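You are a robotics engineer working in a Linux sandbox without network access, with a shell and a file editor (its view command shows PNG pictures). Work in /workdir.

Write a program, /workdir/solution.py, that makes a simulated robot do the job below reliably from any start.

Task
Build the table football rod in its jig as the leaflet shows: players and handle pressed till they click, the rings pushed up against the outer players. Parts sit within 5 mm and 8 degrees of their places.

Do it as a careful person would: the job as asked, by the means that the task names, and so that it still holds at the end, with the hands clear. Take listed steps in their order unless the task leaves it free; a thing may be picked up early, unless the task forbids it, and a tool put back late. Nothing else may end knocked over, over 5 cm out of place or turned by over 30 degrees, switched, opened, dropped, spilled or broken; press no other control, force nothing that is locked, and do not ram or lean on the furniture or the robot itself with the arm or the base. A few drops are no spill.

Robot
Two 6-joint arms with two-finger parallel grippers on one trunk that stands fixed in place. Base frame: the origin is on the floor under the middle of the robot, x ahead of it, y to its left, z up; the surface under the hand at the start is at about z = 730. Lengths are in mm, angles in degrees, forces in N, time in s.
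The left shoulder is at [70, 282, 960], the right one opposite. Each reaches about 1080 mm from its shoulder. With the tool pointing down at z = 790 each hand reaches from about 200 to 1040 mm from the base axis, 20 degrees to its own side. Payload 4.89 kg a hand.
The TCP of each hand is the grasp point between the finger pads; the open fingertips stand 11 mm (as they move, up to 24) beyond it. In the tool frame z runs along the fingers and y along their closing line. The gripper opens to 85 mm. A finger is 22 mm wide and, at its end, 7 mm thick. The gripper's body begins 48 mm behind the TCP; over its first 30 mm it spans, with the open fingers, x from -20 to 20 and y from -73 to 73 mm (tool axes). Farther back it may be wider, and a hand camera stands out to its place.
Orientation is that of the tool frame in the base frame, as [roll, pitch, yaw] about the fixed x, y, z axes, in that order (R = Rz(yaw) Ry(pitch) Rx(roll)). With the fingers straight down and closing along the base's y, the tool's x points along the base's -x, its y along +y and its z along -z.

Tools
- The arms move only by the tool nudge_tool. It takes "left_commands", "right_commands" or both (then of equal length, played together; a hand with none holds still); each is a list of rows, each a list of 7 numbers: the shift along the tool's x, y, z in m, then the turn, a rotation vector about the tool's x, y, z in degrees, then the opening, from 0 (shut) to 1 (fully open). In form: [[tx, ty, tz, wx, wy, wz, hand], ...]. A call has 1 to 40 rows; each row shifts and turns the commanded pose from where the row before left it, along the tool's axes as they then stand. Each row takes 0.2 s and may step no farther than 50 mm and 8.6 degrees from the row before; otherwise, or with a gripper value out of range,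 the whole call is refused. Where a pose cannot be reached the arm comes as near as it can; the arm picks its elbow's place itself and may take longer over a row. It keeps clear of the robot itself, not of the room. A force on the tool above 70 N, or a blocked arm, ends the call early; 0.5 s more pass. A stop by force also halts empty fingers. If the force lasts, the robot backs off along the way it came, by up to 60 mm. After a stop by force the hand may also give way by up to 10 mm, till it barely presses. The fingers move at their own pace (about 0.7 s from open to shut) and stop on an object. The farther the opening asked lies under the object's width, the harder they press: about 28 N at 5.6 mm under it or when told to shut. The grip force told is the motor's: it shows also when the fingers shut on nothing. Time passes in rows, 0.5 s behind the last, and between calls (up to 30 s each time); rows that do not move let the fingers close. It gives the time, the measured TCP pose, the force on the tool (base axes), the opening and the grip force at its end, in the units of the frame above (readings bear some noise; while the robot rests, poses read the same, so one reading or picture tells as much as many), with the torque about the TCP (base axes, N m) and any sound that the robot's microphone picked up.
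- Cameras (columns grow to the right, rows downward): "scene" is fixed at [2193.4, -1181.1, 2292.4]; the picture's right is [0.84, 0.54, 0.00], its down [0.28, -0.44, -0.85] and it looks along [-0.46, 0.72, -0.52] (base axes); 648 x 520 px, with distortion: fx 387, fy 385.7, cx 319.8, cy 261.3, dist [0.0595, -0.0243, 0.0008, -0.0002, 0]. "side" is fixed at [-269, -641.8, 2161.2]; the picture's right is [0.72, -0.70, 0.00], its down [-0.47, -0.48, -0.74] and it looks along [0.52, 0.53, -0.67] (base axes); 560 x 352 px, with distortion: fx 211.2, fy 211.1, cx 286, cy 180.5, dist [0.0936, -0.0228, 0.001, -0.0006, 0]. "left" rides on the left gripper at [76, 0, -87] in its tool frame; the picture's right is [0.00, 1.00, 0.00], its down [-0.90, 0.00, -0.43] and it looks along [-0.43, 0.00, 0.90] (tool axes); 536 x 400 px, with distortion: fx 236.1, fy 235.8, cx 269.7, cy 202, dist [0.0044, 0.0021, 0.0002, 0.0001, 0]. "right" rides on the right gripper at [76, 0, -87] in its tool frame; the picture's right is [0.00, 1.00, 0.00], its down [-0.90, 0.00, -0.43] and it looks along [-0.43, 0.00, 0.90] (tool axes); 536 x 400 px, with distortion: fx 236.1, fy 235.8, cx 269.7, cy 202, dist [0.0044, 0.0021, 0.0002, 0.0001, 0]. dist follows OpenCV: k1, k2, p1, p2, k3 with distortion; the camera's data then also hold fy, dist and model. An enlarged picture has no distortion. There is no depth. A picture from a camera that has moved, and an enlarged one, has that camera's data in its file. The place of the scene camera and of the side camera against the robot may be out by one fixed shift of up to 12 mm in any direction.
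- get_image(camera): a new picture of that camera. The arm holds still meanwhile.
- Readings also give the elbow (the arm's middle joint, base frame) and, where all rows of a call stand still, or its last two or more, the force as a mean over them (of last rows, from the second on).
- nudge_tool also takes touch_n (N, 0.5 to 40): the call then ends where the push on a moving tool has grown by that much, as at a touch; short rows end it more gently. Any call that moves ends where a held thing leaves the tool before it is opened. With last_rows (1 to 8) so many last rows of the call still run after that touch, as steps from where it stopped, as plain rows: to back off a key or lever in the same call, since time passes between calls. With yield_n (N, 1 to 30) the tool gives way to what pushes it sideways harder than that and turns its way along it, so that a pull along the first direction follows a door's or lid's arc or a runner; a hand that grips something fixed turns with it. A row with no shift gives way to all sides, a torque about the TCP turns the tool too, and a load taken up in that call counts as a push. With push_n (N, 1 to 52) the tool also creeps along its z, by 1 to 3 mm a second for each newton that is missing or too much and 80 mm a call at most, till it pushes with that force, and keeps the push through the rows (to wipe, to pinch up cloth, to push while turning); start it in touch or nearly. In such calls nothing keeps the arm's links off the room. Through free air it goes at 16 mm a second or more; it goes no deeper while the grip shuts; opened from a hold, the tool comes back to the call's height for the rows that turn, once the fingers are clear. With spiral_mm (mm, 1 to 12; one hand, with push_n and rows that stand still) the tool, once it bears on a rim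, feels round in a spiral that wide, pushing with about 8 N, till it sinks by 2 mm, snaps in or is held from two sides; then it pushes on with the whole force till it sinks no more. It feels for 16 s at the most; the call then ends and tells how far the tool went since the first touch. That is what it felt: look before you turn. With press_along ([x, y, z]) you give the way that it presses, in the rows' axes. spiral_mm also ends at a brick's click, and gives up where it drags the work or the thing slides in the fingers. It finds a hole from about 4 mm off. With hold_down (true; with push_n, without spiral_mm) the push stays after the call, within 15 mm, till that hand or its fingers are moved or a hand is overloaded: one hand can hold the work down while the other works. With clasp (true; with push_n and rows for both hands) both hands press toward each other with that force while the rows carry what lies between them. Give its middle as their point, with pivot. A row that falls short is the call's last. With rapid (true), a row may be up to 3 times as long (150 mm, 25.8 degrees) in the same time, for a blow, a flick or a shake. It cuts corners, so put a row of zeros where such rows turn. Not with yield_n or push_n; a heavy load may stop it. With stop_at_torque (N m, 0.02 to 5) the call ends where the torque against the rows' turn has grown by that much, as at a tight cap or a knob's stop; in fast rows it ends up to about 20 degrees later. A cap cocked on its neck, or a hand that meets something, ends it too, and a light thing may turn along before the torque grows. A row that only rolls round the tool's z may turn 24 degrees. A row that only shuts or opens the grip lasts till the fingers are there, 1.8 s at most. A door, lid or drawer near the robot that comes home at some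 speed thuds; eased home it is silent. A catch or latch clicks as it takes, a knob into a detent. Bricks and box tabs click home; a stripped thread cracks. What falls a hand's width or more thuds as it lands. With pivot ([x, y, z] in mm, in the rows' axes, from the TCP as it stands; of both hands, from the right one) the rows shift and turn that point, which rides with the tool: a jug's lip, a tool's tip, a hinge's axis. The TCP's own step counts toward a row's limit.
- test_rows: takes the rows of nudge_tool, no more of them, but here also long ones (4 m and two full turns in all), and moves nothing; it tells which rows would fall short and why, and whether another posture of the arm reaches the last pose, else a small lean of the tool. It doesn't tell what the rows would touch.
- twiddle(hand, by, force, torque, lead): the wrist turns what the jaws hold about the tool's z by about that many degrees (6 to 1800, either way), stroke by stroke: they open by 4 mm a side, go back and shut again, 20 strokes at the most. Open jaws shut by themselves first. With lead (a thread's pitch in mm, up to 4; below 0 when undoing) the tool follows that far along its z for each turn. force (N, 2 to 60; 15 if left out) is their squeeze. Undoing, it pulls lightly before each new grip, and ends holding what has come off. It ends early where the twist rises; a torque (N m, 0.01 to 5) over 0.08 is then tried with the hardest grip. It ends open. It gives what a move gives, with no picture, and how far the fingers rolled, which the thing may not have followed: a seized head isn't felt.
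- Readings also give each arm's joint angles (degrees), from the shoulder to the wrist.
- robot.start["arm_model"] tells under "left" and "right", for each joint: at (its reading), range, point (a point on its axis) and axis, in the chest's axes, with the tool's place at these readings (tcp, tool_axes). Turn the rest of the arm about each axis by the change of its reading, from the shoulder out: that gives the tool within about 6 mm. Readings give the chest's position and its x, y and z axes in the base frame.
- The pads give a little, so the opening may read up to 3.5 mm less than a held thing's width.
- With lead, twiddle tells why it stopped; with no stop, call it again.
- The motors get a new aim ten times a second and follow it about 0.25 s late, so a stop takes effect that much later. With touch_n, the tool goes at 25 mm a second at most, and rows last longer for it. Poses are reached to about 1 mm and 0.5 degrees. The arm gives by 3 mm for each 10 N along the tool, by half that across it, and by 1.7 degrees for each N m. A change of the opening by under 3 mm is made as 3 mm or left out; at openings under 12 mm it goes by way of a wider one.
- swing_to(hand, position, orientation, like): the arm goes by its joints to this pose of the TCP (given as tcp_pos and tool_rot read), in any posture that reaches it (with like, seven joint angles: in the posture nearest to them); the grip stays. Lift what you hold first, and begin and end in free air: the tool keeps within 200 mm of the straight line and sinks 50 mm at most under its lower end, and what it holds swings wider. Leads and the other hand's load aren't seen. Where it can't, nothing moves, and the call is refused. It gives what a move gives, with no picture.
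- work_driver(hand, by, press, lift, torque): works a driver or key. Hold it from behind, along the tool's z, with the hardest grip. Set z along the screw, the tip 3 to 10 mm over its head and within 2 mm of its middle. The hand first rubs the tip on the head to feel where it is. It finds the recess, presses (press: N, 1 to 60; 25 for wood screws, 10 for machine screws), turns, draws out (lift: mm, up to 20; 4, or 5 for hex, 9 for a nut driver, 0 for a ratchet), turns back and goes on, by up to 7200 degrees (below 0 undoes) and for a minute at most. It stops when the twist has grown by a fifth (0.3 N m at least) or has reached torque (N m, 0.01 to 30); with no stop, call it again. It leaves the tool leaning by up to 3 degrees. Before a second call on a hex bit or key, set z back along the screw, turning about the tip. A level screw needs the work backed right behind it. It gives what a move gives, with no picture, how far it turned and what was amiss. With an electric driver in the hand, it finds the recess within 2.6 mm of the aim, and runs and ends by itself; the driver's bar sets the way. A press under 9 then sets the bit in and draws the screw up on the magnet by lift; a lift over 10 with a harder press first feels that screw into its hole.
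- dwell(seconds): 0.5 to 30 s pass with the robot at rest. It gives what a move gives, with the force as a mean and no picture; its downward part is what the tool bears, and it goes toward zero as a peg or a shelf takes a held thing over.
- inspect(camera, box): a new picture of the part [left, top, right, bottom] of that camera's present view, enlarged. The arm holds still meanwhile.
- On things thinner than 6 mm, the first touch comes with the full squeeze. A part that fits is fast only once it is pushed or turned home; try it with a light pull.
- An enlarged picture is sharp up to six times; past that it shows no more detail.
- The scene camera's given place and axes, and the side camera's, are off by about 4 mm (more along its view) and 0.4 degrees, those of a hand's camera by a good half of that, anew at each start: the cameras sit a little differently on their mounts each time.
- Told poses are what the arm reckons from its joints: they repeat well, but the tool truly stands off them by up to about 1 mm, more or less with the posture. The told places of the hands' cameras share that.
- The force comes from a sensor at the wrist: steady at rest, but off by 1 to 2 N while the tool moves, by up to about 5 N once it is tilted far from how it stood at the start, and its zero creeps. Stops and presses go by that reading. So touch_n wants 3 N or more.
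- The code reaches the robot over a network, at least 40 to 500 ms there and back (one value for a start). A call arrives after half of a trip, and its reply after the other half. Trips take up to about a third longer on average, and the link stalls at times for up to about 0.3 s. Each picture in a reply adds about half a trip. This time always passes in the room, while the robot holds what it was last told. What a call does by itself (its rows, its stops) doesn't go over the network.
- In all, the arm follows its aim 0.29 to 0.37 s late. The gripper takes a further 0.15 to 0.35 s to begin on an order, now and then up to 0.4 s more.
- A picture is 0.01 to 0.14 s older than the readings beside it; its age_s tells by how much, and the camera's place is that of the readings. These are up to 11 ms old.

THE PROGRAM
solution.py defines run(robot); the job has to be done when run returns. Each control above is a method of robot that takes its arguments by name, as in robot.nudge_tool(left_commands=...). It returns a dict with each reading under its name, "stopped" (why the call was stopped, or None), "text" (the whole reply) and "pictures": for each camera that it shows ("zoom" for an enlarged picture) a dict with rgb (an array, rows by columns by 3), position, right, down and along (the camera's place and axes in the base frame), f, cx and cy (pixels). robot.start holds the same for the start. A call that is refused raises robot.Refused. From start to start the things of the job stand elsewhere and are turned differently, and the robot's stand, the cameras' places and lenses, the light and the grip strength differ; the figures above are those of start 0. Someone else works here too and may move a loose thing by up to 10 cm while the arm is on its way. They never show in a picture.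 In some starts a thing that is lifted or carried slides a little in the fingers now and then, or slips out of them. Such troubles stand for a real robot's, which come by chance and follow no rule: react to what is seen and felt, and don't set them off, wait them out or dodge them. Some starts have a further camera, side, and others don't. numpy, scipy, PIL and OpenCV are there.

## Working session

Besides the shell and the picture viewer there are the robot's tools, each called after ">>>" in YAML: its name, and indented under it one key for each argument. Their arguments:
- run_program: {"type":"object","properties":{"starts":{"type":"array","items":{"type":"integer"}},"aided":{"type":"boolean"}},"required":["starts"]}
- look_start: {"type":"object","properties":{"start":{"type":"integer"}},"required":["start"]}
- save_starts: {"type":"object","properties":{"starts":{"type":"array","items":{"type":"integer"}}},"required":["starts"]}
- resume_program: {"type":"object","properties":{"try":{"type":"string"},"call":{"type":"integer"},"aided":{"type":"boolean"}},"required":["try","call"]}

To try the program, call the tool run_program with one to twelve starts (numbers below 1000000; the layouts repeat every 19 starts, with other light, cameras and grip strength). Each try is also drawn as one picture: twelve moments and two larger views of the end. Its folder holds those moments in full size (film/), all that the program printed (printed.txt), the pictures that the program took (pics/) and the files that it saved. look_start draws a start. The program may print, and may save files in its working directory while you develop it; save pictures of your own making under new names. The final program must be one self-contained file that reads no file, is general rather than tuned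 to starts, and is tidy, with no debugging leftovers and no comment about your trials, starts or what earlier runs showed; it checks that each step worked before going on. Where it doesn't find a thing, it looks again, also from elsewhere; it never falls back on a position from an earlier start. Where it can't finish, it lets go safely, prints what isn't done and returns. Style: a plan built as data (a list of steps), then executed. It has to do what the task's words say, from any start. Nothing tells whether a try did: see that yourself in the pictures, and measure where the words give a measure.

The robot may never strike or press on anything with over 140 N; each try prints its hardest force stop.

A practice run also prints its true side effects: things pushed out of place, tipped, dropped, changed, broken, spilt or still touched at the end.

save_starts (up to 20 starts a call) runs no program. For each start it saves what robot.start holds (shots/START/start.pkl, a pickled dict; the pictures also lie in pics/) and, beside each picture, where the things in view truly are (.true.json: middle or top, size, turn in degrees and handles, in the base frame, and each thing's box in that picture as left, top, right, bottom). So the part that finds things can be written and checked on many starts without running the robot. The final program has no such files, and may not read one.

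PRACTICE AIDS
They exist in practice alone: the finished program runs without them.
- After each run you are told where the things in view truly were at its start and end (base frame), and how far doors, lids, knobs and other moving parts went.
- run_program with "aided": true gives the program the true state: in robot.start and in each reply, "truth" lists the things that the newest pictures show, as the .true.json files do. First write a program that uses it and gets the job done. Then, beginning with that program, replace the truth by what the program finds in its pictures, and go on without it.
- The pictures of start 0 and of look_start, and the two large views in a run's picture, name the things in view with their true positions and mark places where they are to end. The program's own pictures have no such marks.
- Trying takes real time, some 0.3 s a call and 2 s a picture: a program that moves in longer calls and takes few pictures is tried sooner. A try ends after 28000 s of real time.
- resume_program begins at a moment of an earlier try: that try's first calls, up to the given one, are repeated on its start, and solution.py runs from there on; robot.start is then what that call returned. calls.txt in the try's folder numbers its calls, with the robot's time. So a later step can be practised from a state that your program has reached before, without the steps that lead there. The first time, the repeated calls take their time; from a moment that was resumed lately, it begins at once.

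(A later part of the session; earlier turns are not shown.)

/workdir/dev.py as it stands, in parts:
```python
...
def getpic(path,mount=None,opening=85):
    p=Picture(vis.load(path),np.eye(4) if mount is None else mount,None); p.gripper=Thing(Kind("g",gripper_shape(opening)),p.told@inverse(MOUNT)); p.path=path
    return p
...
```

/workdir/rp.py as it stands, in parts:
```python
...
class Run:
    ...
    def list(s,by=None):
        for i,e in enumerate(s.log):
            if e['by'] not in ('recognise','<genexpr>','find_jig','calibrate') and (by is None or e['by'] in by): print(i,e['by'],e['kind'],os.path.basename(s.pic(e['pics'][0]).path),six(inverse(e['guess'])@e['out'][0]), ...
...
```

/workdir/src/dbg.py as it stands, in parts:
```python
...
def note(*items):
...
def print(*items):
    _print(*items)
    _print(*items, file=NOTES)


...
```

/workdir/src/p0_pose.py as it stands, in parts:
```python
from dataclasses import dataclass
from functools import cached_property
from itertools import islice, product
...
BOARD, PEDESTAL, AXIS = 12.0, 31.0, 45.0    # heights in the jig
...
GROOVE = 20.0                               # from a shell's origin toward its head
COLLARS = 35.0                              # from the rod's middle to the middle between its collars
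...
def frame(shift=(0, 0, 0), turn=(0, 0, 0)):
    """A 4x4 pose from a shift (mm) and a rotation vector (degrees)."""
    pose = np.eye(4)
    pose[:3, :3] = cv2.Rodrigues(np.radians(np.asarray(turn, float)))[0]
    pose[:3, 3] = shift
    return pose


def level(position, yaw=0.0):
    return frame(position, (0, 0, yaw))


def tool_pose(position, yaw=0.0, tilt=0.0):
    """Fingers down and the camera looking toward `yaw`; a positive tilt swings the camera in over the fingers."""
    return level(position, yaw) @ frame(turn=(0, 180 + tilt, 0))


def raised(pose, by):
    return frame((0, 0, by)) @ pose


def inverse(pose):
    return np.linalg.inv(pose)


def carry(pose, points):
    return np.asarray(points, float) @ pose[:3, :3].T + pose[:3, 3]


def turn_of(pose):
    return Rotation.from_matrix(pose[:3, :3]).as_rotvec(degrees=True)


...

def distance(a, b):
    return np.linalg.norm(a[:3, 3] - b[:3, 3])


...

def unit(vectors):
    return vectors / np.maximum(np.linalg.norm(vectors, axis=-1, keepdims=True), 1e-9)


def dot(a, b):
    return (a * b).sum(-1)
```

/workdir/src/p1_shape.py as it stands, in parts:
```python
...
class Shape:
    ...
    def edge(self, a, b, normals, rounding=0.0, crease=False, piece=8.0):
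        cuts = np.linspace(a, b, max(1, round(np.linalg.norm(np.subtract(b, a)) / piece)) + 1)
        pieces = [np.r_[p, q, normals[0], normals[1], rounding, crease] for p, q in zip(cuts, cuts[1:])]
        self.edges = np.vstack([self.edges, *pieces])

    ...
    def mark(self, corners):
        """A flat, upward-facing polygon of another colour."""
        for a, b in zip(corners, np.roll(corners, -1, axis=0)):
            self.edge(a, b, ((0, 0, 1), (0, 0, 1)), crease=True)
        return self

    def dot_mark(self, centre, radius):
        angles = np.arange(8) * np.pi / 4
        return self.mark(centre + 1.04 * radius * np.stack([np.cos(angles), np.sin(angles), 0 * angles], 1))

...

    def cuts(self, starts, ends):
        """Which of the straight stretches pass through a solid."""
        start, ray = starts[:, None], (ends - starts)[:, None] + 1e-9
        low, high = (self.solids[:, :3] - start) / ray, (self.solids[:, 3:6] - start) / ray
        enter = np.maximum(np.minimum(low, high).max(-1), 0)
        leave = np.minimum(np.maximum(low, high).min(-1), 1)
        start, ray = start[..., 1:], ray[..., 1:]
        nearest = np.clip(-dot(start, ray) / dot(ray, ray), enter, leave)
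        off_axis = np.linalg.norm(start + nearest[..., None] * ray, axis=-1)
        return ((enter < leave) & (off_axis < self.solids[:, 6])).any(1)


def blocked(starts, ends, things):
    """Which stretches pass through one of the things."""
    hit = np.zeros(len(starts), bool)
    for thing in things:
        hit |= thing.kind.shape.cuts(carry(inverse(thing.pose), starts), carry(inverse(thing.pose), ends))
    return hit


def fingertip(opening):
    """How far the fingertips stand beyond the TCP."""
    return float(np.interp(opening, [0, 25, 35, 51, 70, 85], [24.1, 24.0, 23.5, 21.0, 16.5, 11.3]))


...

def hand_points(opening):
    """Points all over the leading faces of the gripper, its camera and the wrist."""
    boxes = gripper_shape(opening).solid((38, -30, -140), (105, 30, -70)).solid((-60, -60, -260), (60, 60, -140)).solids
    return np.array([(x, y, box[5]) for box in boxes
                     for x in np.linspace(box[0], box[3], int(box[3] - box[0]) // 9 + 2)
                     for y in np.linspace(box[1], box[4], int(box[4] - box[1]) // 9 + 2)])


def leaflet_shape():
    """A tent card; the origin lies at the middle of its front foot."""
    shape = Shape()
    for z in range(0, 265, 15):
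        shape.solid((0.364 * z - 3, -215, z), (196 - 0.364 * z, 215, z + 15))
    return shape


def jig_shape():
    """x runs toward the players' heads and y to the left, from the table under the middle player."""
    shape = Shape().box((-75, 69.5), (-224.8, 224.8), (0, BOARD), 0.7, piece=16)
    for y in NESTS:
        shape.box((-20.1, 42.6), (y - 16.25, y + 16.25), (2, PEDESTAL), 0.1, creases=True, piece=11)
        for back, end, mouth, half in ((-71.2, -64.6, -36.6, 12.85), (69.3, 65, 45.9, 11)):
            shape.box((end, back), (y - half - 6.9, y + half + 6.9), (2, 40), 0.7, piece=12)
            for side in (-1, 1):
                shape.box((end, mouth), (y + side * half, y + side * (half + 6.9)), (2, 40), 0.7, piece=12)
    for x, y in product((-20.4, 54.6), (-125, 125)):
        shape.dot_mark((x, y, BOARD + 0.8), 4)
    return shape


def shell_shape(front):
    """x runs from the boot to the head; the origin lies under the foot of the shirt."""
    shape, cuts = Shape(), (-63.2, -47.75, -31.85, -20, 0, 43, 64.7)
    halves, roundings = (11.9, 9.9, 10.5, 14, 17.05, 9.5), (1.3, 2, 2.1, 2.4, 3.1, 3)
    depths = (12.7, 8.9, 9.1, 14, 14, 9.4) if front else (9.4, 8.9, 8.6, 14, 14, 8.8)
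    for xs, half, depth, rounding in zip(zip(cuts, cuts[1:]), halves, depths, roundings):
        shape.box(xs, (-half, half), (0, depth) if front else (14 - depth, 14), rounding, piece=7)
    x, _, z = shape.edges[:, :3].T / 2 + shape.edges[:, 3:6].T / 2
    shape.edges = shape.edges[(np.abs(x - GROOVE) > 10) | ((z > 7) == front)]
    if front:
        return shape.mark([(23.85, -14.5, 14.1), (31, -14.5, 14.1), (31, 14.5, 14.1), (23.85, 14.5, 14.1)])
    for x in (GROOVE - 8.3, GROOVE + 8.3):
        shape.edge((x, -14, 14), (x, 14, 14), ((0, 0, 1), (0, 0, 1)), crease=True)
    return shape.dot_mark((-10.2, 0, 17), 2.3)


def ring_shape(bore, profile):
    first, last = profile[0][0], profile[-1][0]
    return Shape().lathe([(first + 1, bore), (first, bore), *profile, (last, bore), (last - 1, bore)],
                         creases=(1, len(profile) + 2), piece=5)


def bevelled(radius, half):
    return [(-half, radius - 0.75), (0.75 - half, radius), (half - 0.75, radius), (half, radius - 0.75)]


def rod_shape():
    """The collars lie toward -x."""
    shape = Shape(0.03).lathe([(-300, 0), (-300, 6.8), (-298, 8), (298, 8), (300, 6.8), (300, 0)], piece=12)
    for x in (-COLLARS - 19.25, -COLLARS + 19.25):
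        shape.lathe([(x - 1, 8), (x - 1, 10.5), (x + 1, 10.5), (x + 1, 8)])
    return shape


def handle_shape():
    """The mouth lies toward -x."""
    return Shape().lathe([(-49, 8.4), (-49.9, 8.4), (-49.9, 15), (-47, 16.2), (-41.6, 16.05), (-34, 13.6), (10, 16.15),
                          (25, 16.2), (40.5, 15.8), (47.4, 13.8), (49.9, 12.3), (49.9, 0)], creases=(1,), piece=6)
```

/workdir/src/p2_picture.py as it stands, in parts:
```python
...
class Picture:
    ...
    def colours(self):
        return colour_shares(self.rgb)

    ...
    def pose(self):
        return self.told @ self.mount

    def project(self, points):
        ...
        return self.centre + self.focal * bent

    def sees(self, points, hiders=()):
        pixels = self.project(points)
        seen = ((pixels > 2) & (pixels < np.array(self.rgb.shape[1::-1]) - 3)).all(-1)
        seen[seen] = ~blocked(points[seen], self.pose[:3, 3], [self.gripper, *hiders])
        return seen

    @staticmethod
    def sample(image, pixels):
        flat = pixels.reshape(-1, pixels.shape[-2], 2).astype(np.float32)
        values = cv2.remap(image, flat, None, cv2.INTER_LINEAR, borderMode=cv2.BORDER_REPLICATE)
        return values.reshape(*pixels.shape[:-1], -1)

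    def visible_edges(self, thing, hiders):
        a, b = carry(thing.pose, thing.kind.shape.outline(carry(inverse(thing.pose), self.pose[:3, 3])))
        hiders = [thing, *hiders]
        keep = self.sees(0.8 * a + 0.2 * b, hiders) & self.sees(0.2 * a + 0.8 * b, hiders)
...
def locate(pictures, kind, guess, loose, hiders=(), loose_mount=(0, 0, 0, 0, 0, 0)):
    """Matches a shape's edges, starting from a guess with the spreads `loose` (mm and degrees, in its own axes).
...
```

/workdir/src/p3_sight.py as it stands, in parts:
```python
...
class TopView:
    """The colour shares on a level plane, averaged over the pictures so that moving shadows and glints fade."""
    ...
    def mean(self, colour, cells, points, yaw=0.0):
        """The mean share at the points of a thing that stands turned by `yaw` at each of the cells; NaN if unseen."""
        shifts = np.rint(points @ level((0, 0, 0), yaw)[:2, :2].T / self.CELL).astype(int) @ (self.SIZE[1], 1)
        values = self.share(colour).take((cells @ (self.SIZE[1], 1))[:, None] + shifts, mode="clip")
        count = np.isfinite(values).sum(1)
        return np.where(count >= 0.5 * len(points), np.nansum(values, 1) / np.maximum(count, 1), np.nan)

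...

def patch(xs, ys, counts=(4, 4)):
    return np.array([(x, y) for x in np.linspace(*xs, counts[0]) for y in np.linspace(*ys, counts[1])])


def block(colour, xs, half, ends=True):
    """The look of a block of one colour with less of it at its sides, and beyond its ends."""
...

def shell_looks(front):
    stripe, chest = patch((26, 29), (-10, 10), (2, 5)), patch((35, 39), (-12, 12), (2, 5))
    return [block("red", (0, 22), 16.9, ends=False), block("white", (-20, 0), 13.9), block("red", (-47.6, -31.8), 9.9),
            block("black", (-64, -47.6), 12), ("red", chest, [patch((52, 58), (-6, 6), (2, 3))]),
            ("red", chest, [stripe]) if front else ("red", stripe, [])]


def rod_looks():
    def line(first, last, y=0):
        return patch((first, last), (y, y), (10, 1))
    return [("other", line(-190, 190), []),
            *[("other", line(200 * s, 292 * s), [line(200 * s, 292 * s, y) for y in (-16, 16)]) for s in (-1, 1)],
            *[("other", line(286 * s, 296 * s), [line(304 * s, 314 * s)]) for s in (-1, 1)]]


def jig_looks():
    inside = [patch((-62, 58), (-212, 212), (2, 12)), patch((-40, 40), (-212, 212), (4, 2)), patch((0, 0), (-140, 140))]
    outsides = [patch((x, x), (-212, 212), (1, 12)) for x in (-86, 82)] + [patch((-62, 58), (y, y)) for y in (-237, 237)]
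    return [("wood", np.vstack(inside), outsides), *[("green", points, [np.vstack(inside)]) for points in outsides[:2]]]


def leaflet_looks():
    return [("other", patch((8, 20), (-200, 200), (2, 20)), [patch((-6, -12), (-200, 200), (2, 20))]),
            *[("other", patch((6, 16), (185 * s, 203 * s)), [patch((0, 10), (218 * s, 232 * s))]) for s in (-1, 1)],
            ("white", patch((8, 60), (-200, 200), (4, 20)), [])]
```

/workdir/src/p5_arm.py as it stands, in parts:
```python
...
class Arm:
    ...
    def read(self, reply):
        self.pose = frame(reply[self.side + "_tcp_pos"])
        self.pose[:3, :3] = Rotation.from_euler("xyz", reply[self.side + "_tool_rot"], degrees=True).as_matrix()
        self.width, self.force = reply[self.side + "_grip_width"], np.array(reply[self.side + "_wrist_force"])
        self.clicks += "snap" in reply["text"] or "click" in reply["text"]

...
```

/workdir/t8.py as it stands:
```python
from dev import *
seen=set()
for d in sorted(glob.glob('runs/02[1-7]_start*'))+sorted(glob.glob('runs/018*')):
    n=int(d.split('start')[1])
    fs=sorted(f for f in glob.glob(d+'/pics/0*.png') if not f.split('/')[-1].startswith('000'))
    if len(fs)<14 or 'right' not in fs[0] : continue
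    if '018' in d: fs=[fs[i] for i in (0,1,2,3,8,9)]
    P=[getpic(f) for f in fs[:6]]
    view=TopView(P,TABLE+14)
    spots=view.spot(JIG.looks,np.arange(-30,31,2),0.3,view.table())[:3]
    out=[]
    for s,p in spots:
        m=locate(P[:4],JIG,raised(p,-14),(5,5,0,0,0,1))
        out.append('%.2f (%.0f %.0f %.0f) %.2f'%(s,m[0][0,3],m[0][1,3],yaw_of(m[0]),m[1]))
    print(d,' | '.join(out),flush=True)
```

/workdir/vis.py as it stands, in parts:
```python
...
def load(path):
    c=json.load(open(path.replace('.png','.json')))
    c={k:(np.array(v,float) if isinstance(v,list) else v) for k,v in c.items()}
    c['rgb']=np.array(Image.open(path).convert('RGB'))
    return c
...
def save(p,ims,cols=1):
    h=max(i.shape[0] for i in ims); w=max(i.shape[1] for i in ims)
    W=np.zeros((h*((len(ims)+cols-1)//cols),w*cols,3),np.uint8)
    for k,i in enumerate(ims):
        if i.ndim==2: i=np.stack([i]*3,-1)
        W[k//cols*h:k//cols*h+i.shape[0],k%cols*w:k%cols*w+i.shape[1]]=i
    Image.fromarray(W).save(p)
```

```bash
cd /workdir && sed -i "s/out.append(.*/out.append('%.2f spot (%.1f %.1f %.0f) loc (%.1f %.1f) %.2f'%(s,p[0,3],p[1,3],yaw_of(p),m[0][0,3],m[0][1,3],m[1]))/; s/view.table())\[:3\]/view.table())[:1]/" t8.py && python3 t8.py | head -24
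```

```text
runs/021_start0 0.95 spot (601.0 -40.0 -0) loc (605.1 -40.1) 0.64
runs/021_start2 0.97 spot (509.0 12.0 -0) loc (506.0 12.1) 0.46
runs/021_start3 0.92 spot (553.0 4.0 2) loc (553.1 7.1) 0.48
runs/021_start6 0.99 spot (409.0 -92.0 -0) loc (404.5 -90.9) 0.68
runs/022_start4 0.96 spot (601.0 -44.0 -0) loc (608.5 -39.5) 0.53
runs/022_start5 0.98 spot (601.0 -92.0 -0) loc (605.4 -89.1) 0.42
runs/022_start7 0.97 spot (453.0 4.0 -0) loc (453.2 7.2) 0.65
runs/026_start10 0.98 spot (605.0 -96.0 -0) loc (604.4 -91.5) 0.72
runs/026_start11 0.99 spot (505.0 4.0 -0) loc (505.5 2.4) 0.35
runs/026_start12 0.91 spot (553.0 -40.0 -0) loc (557.8 -39.0) 0.44
runs/026_start13 0.98 spot (509.0 -44.0 -0) loc (503.0 -41.9) 0.62
runs/026_start8 0.98 spot (549.0 -92.0 -0) loc (553.0 -91.3) 0.55
runs/026_start9 0.98 spot (453.0 8.0 -0) loc (456.5 8.7) 0.72
runs/027_start11 0.99 spot (505.0 4.0 -0) loc (506.3 3.1) 0.29
runs/027_start14 0.96 spot (505.0 -40.0 -0) loc (502.2 -40.2) 0.63
runs/027_start15 0.99 spot (461.0 -92.0 -0) loc (454.0 -87.9) 0.61
runs/027_start16 0.95 spot (505.0 8.0 -0) loc (502.9 8.5) 0.40
runs/027_start17 0.95 spot (605.0 -40.0 -0) loc (604.5 -40.7) 0.72
runs/027_start18 0.98 spot (505.0 4.0 -0) loc (503.5 6.9) 0.43
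runs/027_start19 0.96 spot (601.0 -40.0 -0) loc (606.9 -41.0) 0.65
runs/027_start20 0.98 spot (455.0 -44.0 -0) loc (451.3 -40.0) 0.68
runs/027_start21 0.98 spot (509.0 8.0 -0) loc (503.5 8.5) 0.55
runs/027_start3 0.92 spot (553.0 4.0 2) loc (553.3 7.1) 0.47
runs/018_start0 0.95 spot (605.0 -40.0 -0) loc (604.8 -40.1) 0.65Traceback (most recent call last):
  File "/workdir/t8.py", line 15, in <module>
    print(d,' | '.join(out),flush=True)
    ~~~~~^^^^^^^^^^^^^^^^^^^^^^^^^^^^^^
BrokenPipeError: [Errno 32] Broken pipe
Exception ignored on flushing sys.stdout:
BrokenPipeError: [Errno 32] Broken pipe
```

```bash
cd /workdir && python3 - <<'E'
import glob,re,collections,numpy as np
S=collections.defaultdict(list)
for f in glob.glob('runs/02[1-9]*/notes.txt'):
    for l in open(f):
        m=re.match(r'(look|confirm) ([a-z ]+) \(.*\) ([\d.]+)',l)
        if m: S[m[1],m[2]].append((float(m[3]),f.split('/')[1]))
        m=re.match(r'(gap) ([a-z ]+) \(([-\d.]+) .*\) ([\d.]+) ([\d.]+)',l)
        if m: S[m[1],m[2]].append((float(m[4]),f.split('/')[1])); S['gapx',m[2]].append((float(m[3]),''))
for k,v in sorted(S.items()):
    v.sort(); print(k,len(v),'median %.2f'%np.median([a for a,_ in v]),v[:5], v[-1])
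E
grep -l "make room" runs/02[1-7]*/notes.txt | while read f; do n=$(sed -n '/STEP make room/,/STEP lay the rod/p' $f | grep -c grasp); echo -n "$f:$n "; done
```

```text
('confirm', 'back shell') 50 median 0.71 [(0.6, '027_start11'), (0.62, '026_start13'), (0.63, '022_start4'), (0.63, '027_start19'), (0.64, '027_start11')] (0.93, '027_start20')
('confirm', 'front shell') 47 median 0.83 [(0.68, '022_start4'), (0.7, '026_start8'), (0.72, '026_start8'), (0.73, '026_start10'), (0.75, '022_start5')] (0.94, '027_start15')
('confirm', 'rod') 16 median 0.86 [(0.78, '022_start5'), (0.78, '027_start18'), (0.81, '022_start4'), (0.82, '027_start14'), (0.85, '022_start7')] (0.98, '027_start20')
('gap', 'bearing') 24 median 0.62 [(0.46, '022_start5'), (0.46, '027_start18'), (0.53, '022_start5'), (0.53, '026_start13'), (0.53, '026_start8')] (0.99, '027_start20')
('gap', 'buffer') 50 median 0.90 [(0.42, '022_start5'), (0.49, '022_start7'), (0.49, '027_start15'), (0.65, '026_start10'), (0.65, '027_start20')] (0.99, '027_start20')
('gap', 'handle') 36 median 0.91 [(0.77, '027_start18'), (0.8, '022_start5'), (0.81, '027_start18'), (0.82, '026_start8'), (0.85, '022_start5')] (0.99, '027_start20')
('gap', 'spacer') 28 median 0.95 [(0.88, '027_start11'), (0.89, '022_start5'), (0.89, '026_start8'), (0.9, '022_start7'), (0.93, '022_start7')] (0.99, '027_start19')
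('gapx', 'bearing') 24 median -0.05 [(-0.4, ''), (-0.4, ''), (-0.4, ''), (-0.4, ''), (-0.3, '')] (0.8, '')
('gapx', 'buffer') 50 median 0.30 [(-0.9, ''), (-0.7, ''), (-0.4, ''), (-0.3, ''), (-0.2, '')] (94.9, '')
('gapx', 'handle') 36 median -1.00 [(-2.6, ''), (-2.5, ''), (-2.3, ''), (-2.3, ''), (-2.2, '')] (-0.3, '')
('gapx', 'spacer') 28 median 0.15 [(-0.4, ''), (-0.2, ''), (-0.2, ''), (-0.1, ''), (-0.1, '')] (2.2, '')
('look', 'back shell') 111 median 0.89 [(0.45, '026_start12'), (0.45, '026_start12'), (0.46, '026_start12'), (0.48, '026_start12'), (0.48, '026_start12')] (0.98, '027_start20')
('look', 'bearing') 24 median 0.95 [(0.94, '022_start5'), (0.94, '022_start5'), (0.94, '026_start10'), (0.94, '026_start8'), (0.94, '026_start9')] (0.97, '027_start21')
('look', 'buffer') 62 median 0.91 [(0.79, '027_start14'), (0.85, '027_start14'), (0.86, '026_start13'), (0.86, '026_start8'), (0.87, '027_start11')] (0.97, '027_start15')
('look', 'front shell') 100 median 0.91 [(0.73, '022_start4'), (0.73, '022_start4'), (0.78, '022_start4'), (0.79, '022_start4'), (0.79, '022_start7')] (0.98, '027_start3')
('look', 'handle') 24 median 0.85 [(0.73, '027_start18'), (0.76, '026_start13'), (0.79, '022_start7'), (0.81, '022_start5'), (0.82, '026_start8')] (0.94, '026_start9')
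('look', 'rod') 32 median 0.99 [(0.9, '027_start18'), (0.94, '026_start10'), (0.95, '022_start5'), (0.96, '027_start11'), (0.97, '027_start20')] (1.0, '027_start3')
('look', 'spacer') 58 median 0.93 [(0.82, '022_start7'), (0.83, '026_start13'), (0.83, '027_start18'), (0.83, '027_start18'), (0.84, '026_start8')] (0.96, '027_start19')
runs/022_start4/notes.txt:0 runs/022_start5/notes.txt:0 runs/022_start7/notes.txt:1 runs/026_start10/notes.txt:0 runs/026_start11/notes.txt:0 runs/026_start12/notes.txt:0 runs/026_start13/notes.txt:1 runs/026_start8/notes.txt:0 runs/026_start9/notes.txt:0 runs/027_start11/notes.txt:0 runs/027_start14/notes.txt:0 runs/027_start15/notes.txt:0 runs/027_start17/notes.txt:0 runs/027_start18/notes.txt:0 runs/027_start19/notes.txt:0 runs/027_start20/notes.txt:0 runs/027_start21/notes.txt:0 runs/027_start3/notes.txt:0 
```

```bash
cd /workdir && cat > t9.py <<'E'
from dev import *
import pickle
ims=[]
for d in ['runs/021_start0','runs/021_start6','runs/026_start9','runs/027_start14','runs/027_start18','runs/026_start12']:
    S=pickle.load(open(d+'/states.pkl','rb')); st=S['lay the left back shell']; J=st['fixed'][0][1]
    fs=sorted(f for f in glob.glob(d+'/pics/0*.png') if not f.split('/')[-1].startswith('000'))
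    P=[getpic(f,st['arms']['left' if 'left' in f else 'right']['mount']) for f in fs[:6]]
    X,Y=np.meshgrid(np.arange(230,60,-.7),np.arange(330,-400,-.7),indexing='ij')
    pts=carry(J,np.dstack([X,Y,0*X+7]))
    best=np.zeros(X.shape); im=np.zeros((*X.shape,3))
    for p in P:
        w=unit(p.pose[:3,3]-pts)[...,2]*p.sees(pts.reshape(-1,3)).reshape(X.shape)
        c=p.sample(p.rgb,p.project(pts)); im[w>best]=c[w>best]; best=np.maximum(best,w)
    im=(255*(im/255)**.7).astype(np.uint8).copy()
    f=lambda x,y:(int((330-y)/.7),int((230-x)/.7))
    for a,b in (((99,-290),(134,208)),((158,-220),(194,140)),((158,128),(194,142)),((158,-222),(194,-208))): cv2.rectangle(im,f(*a),f(*b),(0,255,255),1)
    ims.append(im)
vis.save('v/rack.png',ims,1)
E
python3 t9.py
```

```text
Traceback (most recent call last):
  File "/workdir/t9.py", line 5, in <module>
    S=pickle.load(open(d+'/states.pkl','rb')); st=S['lay the left back shell']; J=st['fixed'][0][1]
                  ~~~~^^^^^^^^^^^^^^^^^^^^^^
FileNotFoundError: [Errno 2] No such file or directory: 'runs/021_start0/states.pkl'
```

View /workdir/v/rack.png

```text
The path /workdir/v/rack.png does not exist. Please provide a valid path.
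```

```bash
cd /workdir && sed -i "s#'runs/021_start0','runs/021_start6'#'runs/027_start19','runs/027_start15'#" t9.py && python3 t9.py
```

```text
(no output)
```

View /workdir/v/rack.png

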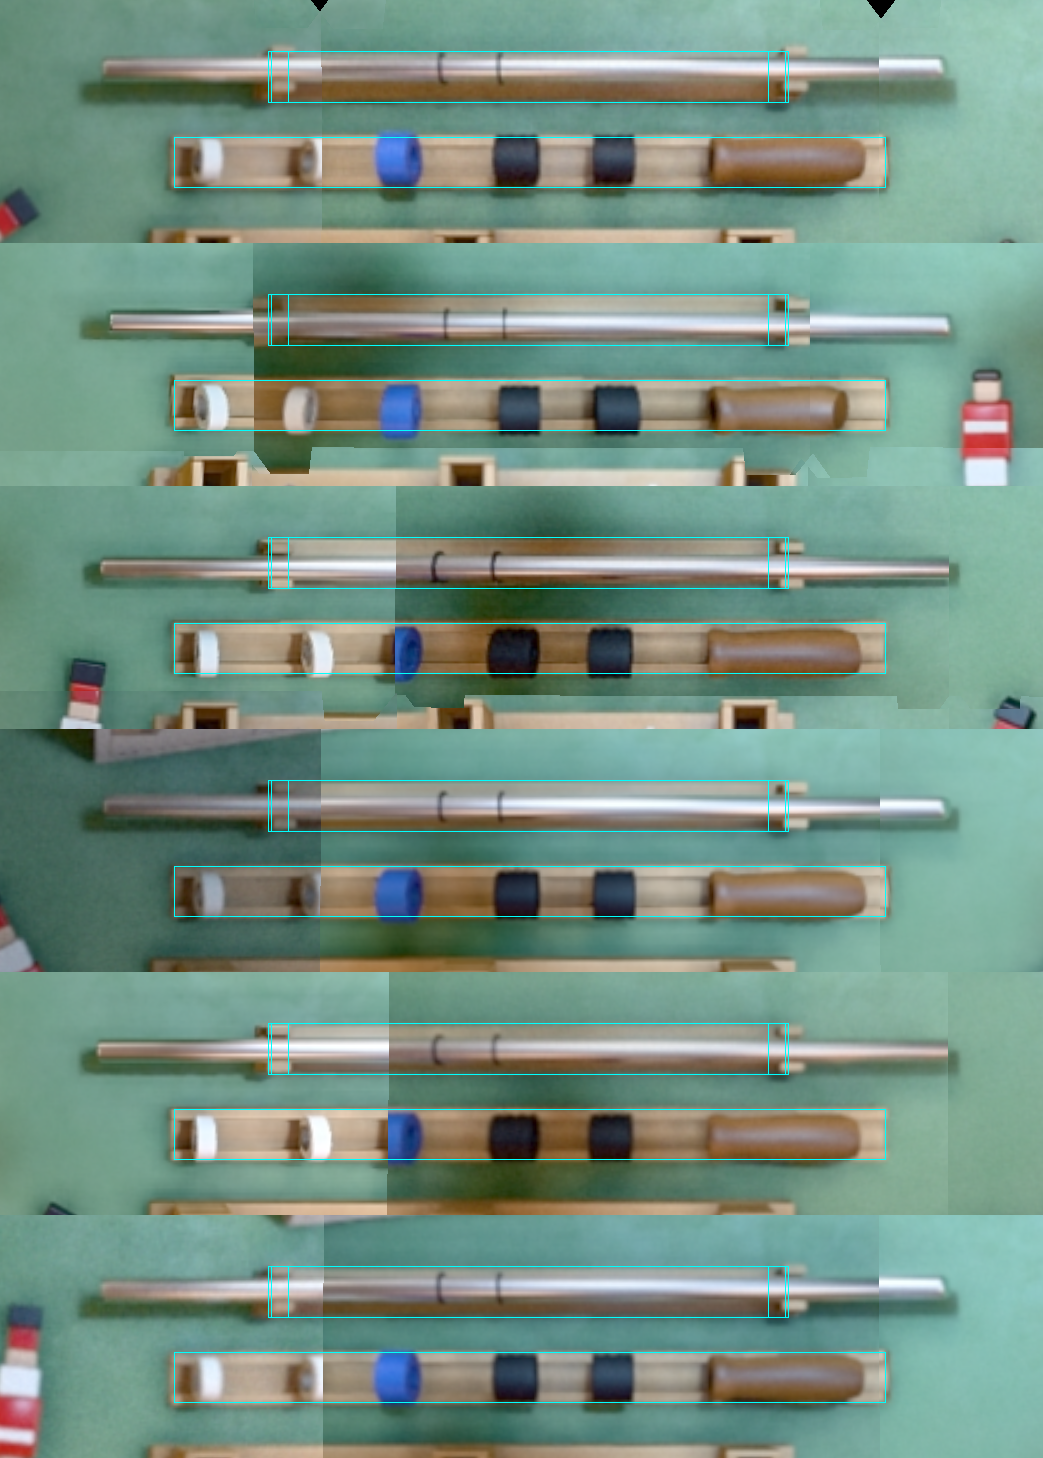

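```bash
cd /workdir && mkdir -p bak && cp -r src bak/src_ctx_a && python3 - <<'E'
def sub(path, *pairs):
    s=open(path).read()
    for a,b in pairs:
        assert s.count(a)==1,(path,a,s.count(a))
        s=s.replace(a,b)
    open(path,'w').write(s)

sub('src/p0_pose.py',
('from functools import cached_property','from functools import cached_property, lru_cache'),
('''def inverse(pose):''','''def backed(tool, by):
    """The tool drawn back along its fingers."""
    return tool @ frame((0, 0, -by))


def inverse(pose):'''),
('''def distance(a, b):''','''def angle(a, b):
    return np.degrees(np.arccos(np.clip(dot(a, b), -1, 1)))


def distance(a, b):'''),
('''def unit(vectors):''','''def lying(pose, along, height, yaw):
    """Spreads in a part's own axes for doubts along the table, in height and about the vertical."""
    up = pose[2, :3] ** 2
    return np.sqrt(np.r_[along ** 2 * (1 - up) + height ** 2 * up, yaw ** 2 * up])


def unit(vectors):'''))

sub('src/p1_shape.py',
('''    def cuts(self, starts, ends):''','''    def points(self):
        """Points all over it, just under its skin."""
        return (self.edges[:, :3] - 1.5 * unit(self.edges[:, 6:9] + self.edges[:, 9:12]))[::3]

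    def cuts(self, starts, ends):'''),
('''def fingertip(opening):''','''def clear(points, way, things):
    """Whether points that ride with the tool get along the way without touching one of the things."""
    stations = [carry(pose, points) for pose in way]
    return not any(blocked(a, b, things).any() for a, b in zip(stations, stations[1:]))


def fingertip(opening):'''),
('''def hand_points(opening):''','''@lru_cache
def hand_points(opening):'''),
('''        shape.dot_mark((x, y, BOARD + 0.8), 4)
    return shape
''','''        shape.dot_mark((x, y, BOARD + 0.8), 4)
    for low, high in (((99, -290, 0), (134, 208, 7)), ((158, -220, 0), (194, 140, 7)),     # the rings' channel, the rod's stand
                      ((158, 128, 0), (194, 142, 33)), ((158, -222, 0), (194, -208, 33))):
        shape.solid(low, high)
    return shape
'''),
('''    if front:
        return shape.mark([(23.85, -14.5, 14.1), (31, -14.5, 14.1), (31, 14.5, 14.1), (23.85, 14.5, 14.1)])
    for x in (GROOVE - 8.3, GROOVE + 8.3):
        shape.edge((x, -14, 14), (x, 14, 14), ((0, 0, 1), (0, 0, 1)), crease=True)
''','''    face, normal = (0, (0, 0, -1)) if front else (14, (0, 0, 1))
    for x in (GROOVE - 8.3, GROOVE + 8.3):
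        shape.edge((x, -14, face), (x, 14, face), (normal, normal), crease=True)
    if front:
        return shape.mark([(23.85, -14.5, 14.1), (31, -14.5, 14.1), (31, 14.5, 14.1), (23.85, 14.5, 14.1)])
'''))

sub('src/p2_picture.py',
('''    @staticmethod
    def sample''','''    def fade(self, things, to):
        """Weakens the colours where the things show, and at the border."""
        weight = np.pad(np.ones(np.subtract(self.rgb.shape[:2], 2), np.float32), 1)
        for thing in things:
            for solid in thing.kind.shape.solids:
                corners = carry(thing.pose, list(product(*zip(solid[:3], solid[3:6]))))
                if carry(inverse(self.pose), corners)[:, 2].min() > 10:
                    cv2.fillConvexPoly(weight, cv2.convexHull(np.int32(self.project(corners))), to)
        for share in self.colours.values():
            share *= weight

    @staticmethod
    def sample'''))

sub('src/p3_sight.py',
('''def patch(xs, ys''','''def fit_looks(pictures, looks, start, spreads):
    """The plane near `start` on which the looks fit best, leaning as it may, and their score there."""
    chance, states = np.random.default_rng(0), np.zeros((1, 6))

    def share(colour, points):
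        placed = carry(start, states[:, None, :3] + points @ turns.transpose(0, 2, 1)[:, :2])
        return np.mean([p.sample(p.colours[colour], p.project(placed)).mean((1, 2)) for p in pictures], axis=0)

    for scale in (1.6, 0.7, 0.4, 0.25, 0.15, 0.1):
        states = np.repeat(states, 3200 // len(states), axis=0)
        states += chance.normal(size=states.shape) * spreads * scale * chance.random((len(states), 1)) ** 0.5
        turns = Rotation.from_euler("xyz", states[:, 3:], degrees=True).as_matrix()
        scores = np.mean([share(colour, inside) - np.max([0 * states[:, 0], *(share(colour, o) for o in outsides)], axis=0)
                          for colour, inside, outsides in looks], axis=0)
        best = np.argsort(-scores)[:40]
        states = states[best]
    return start @ frame(states[0, :3], turn_of(turns[best[0]])), scores.max()


def patch(xs, ys'''),
('''def shell_looks(front):''','''def flat_ring_looks(colour, bore, radius):
    spokes = np.stack([np.cos(np.arange(12) * np.pi / 6), np.sin(np.arange(12) * np.pi / 6)], 1)
    return [(colour, spokes * (bore + radius) / 2, np.split(spokes * (radius + 9), 4))]


def shell_looks(front):'''))
E
cat > src/p4_parts.py <<'E'
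# ------------------------------------------------------------------ the things of the job

@dataclass(eq=False)
class Kind:
    name: str
    shape: Shape
    looks: tuple = ()
    count: int = 1
    length: float = 0.0
    radius: float = 0.0       # of a part that is round about its x
    grips: tuple = ()         # x and z of the fingertips, and the width between them
    squeeze: float = 0.0      # the opening asked for while it is held
    flat_looks: tuple = ()    # of a ring that lies on its face

    def rolled(self, by=0):
        """The part's pose about its long axis."""
        return frame(turn=(by, 0, 0)) @ frame((0, 0, 0 if self.radius else -7))

    def middle(self, pose):
        return pose @ inverse(self.rolled())


@dataclass(eq=False)
class Thing:
    kind: Kind
    pose: np.ndarray


def ring(name, colour, count, bore, profile, grip, squeeze=0.0):
    half, radius = np.max(profile, axis=0)
    return Kind(name, ring_shape(bore, profile), [block(colour, (-half, half), radius)], count, 2 * half, radius,
                (grip,), squeeze, flat_ring_looks(colour, bore, radius))


KNEES, HIPS, CHEST, HEAD = (-34, 2.5, 20.7), (-15, 2.7, 27.9), (20, 3, 33.9), (54, 2.5, 18.6)
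JIG = Kind("jig", jig_shape(), jig_looks())
LEAFLET = Kind("leaflet", leaflet_shape(), leaflet_looks())
BACK = Kind("back shell", shell_shape(False), shell_looks(False), 3, 128, grips=(HIPS, CHEST))
FRONT = Kind("front shell", shell_shape(True), shell_looks(True), 3, 128, grips=(HIPS, KNEES, HEAD))
ROD = Kind("rod", rod_shape(), rod_looks(), 1, 600, 8, ((0, -10, 16), (0, -5, 16), (25, -5, 16)))
SPACER = ring("spacer", "white", 2, 9.2, bevelled(15.07, 6.06), (5.5, -7, 30))
BUFFER = ring("buffer", "black", 2, 8.5, [(3.5 * k - 14, 16 + k % 2) for k in range(9)], (0, -8, 33.5), squeeze=29.5)
BEARING = ring("bearing", "blue", 1, 9.2, bevelled(18.05, 10.06), (2, -9, 36))
HANDLE = Kind("handle", handle_shape(), [block("brown", (-50, 50), 16), block("brown", (-50, 50), 16, ends=False)],
              1, 100, 16, ((15, -8, 31.8), (15, -4, 31.8)))
RINGS, SHELLS = (SPACER, BUFFER, BEARING), (BACK, FRONT)
PARTS = (ROD, *SHELLS, *RINGS, HANDLE)
ROD_PLACE = level((GROOVE, -COLLARS, AXIS), -90)


def missing(kind, things):
    return kind.count - sum(thing.kind is kind for thing in things)


# ------------------------------------------------------------------ finding the parts

def covered(kind, pose, things):
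    """Whether the middle of a thing lies over or under one of the things."""
    points = carry(pose, [(x, y, 0) for x in np.array([-0.3, 0, 0.3]) * kind.length for y in (-7, 0, 7)])
    return blocked(points + (0, 0, 60), points - (0, 0, 60), things).mean() > 0.2


def sighting(kind):
    """The height above the table and the yaws at which a kind is sought, and the least score of its looks."""
    return ((28, np.arange(45, 136), 0.65) if kind is ROD else
            (12, np.arange(0, 360, 5), 0.5) if kind in SHELLS else (20, np.arange(0, 180, 10), 0.22))


def nearest_pictures(pictures, pose, count):
    ends = carry(pose, [(-15, 0, 0), (0, 0, 0), (15, 0, 0)])
    return sorted((p for p in pictures if p.sees(ends).all()), key=lambda p: distance(p.pose, pose))[:count]


def recognise(kind, pictures, spot, hiders):
    """The best match, as pose and support, for a part that lies about where its colours were spotted."""
    if not pictures:
        return spot, 0.0
    guess = raised(spot, -12 * (kind in SHELLS))
    turns = (0, 90) if kind in RINGS else (0, 180) if kind.radius else (0,)
    loose = (6, 4, 2, 0, 0, 1 if kind is ROD else 10 if kind.radius else 4)
    return max((locate(pictures, kind, guess @ level((0, 0, 0), turn), loose, hiders) for turn in turns),
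               key=lambda match: match[1])


def find_parts(pictures, table, within, known):
    """The parts that the pictures show lying the usual way up, apart from the known things."""
    views = {height: TopView(pictures, table + height) for height in (12, 20, 28)}
    found = []
    for group in ((ROD,), SHELLS, (BEARING, BUFFER), (SPACER,), (HANDLE,)):
        wanted, hiders, spots, matches = sum(missing(kind, known) for kind in group), known + found, [], []
        for kind in group if wanted else ():
            height, yaws, least = sighting(kind)
            spots += [(score, kind, pose) for score, pose in views[height].spot(kind.looks, yaws, least, within)]
        for score, kind, spot in sorted(spots, key=lambda spot: -spot[0]):
            if len(matches) < wanted + 3 and not covered(kind, spot, hiders[1:] + [thing for _, thing in matches]):
                pose, support = recognise(kind, nearest_pictures(pictures, spot, 2), spot, hiders)
                if support > 0.35:
                    matches.append((score + support, Thing(kind, pose)))
        for _, thing in sorted(matches, key=lambda match: -match[0]):
            if missing(thing.kind, known + found) and not covered(thing.kind, thing.pose, (known + found)[1:]):
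                found.append(thing)
    return found


def postures(kind):
    """The ways that a part may have come to rest: its looks, each with the poses that it may have on their plane."""
    if kind in SHELLS:
        return [(kind.looks[:-1], [kind.rolled(by) for by in range(0, 360, 45)])]
    if kind in RINGS:
        return [(kind.looks, [level((0, 0, 0), yaw) for yaw in (0, 30, -30, 90)]), (kind.flat_looks, [frame(turn=(0, -90, 0))])]
    return [(kind.looks, [level((0, 0, 0), yaw) for yaw in (0, 180)])]


def stray_spots(kind, views, within):
    """Where the colours of a part show, however it lies, from the likeliest place down."""
    _, yaws, least = sighting(kind)
    spots, apart = [s for looks, _ in postures(kind) for view in views for s in view.spot(looks, yaws, 0.6 * least, within)], []
    for _, pose in sorted(spots, key=lambda spot: -spot[0]):
        if all(distance(pose, other) > 55 for other in apart):
            apart.append(pose)
    return apart


def make_out(kind, pictures, spot, known):
    """The best match, as pose and support, for a part that lies anyhow near a spot and is none of the known things."""
    for picture in pictures:
        picture.fade([picture.gripper], 0)
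        picture.fade([thing for thing in known if thing.kind is not JIG], 0.5)
    spreads, loose = (((15, 30, 15, 0, 2, 6), (5, 3, 5, 0, 1, 1)) if kind is ROD else
                      ((30, 30, 12, 8, 12, 120), (3, 3, 4, 0, 12, 12) if kind in RINGS else (3, 2, 4, 14, 5, 3)))
    matches = []
    for looks, poses in postures(kind):
        plane, score = fit_looks(pictures, looks, spot, spreads)
        note("   looks", kind.name, plane, score)
        matches += [locate(pictures, kind, plane @ pose, loose, known) for pose in poses if score > 0.15]
    matches = [locate(pictures, kind, pose, np.multiply(loose, 0.4), known)
               for pose, _ in sorted(matches, key=lambda match: -match[1])[:3]]
    return max([(spot, 0.0), *((pose, support) for pose, support in matches if all(
        distance(kind.middle(pose), thing.kind.middle(thing.pose)) > 8 for thing in known))], key=lambda match: match[1])


# ------------------------------------------------------------------ holding the parts

@dataclass
class Hold:
    tool: np.ndarray       # in the part's axes
    width: float
    cost: float
    direct: bool = True    # whether the part can go to its place in this hold


def grip_pose(grip, yaw=0, tilt=0):
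    """The tool in a part's axes."""
    x, z, width = grip
    return backed(tool_pose((x, 0, z + 11 * abs(np.sin(np.radians(tilt)))), yaw, tilt), fingertip(width))


def holds(kind):
    flips = (0, 180) if kind in (*SHELLS, ROD) else (0,)
    for (rank, tilt), (order, grip), flip in product(enumerate((0, 15, -12, 30)), enumerate(kind.grips), flips):
        yield Hold(grip_pose(grip, flip, tilt), grip[2], 8 * rank + 2 * order + flip / 180)
    if kind in RINGS:
        yield Hold(grip_pose((7.5 - kind.length / 2, -17, kind.grips[0][2]), 0, 57), kind.grips[0][2], 40)
    for roll, tilt, flip in product((0, 180, 90, -90), (0, -15, -30), flips) if kind in SHELLS else ():
        for order, grip in enumerate(((-10, 10, 14), (35, 10, 14)) if roll % 180 else (HIPS, CHEST, KNEES, HEAD)):
            yield Hold(kind.middle(np.eye(4)) @ kind.rolled(roll) @ grip_pose(grip, flip, tilt), grip[2],
                       80 + 2 * order - tilt, direct=False)


def ways_to_take(thing, target):
    """The tool's poses on a part, with their holds, from the plainest to the most awkward."""
    kind, ways = thing.kind, []
    lean = np.radians(12 * (kind is ROD))    # away from the leaflet behind it
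    rolls = range(0, 360, 12) if kind.radius else (0, 12, -12)
    for hold, end, roll in product(holds(kind), (0, 180) if kind in RINGS else (0,), rolls):
        tool = kind.middle(thing.pose) @ level((0, 0, 0), end) @ kind.rolled(roll) @ hold.tool
        slant = angle(tool[:3, 2], np.array([np.sin(lean), 0, -np.cos(lean)]))
        if slant < 46:
            ways.append((slant + hold.cost + angle(tool[:3, 1], (target @ hold.tool)[:3, 1]) / 30, tool, hold))
    return [(tool, hold) for _, tool, hold in sorted(ways, key=lambda way: way[0])]


E
python3 - <<'E'
import numpy as np
from scipy.spatial.transform import Rotation
E
sed -i 's/return Rotation.from_matrix(pose\[:3, :3\]).as_rotvec(degrees=True)/return Rotation.from_matrix(pose[:3, :3]).as_rotvec(degrees=True)/' src/p0_pose.py
```

```text
(no output)
```

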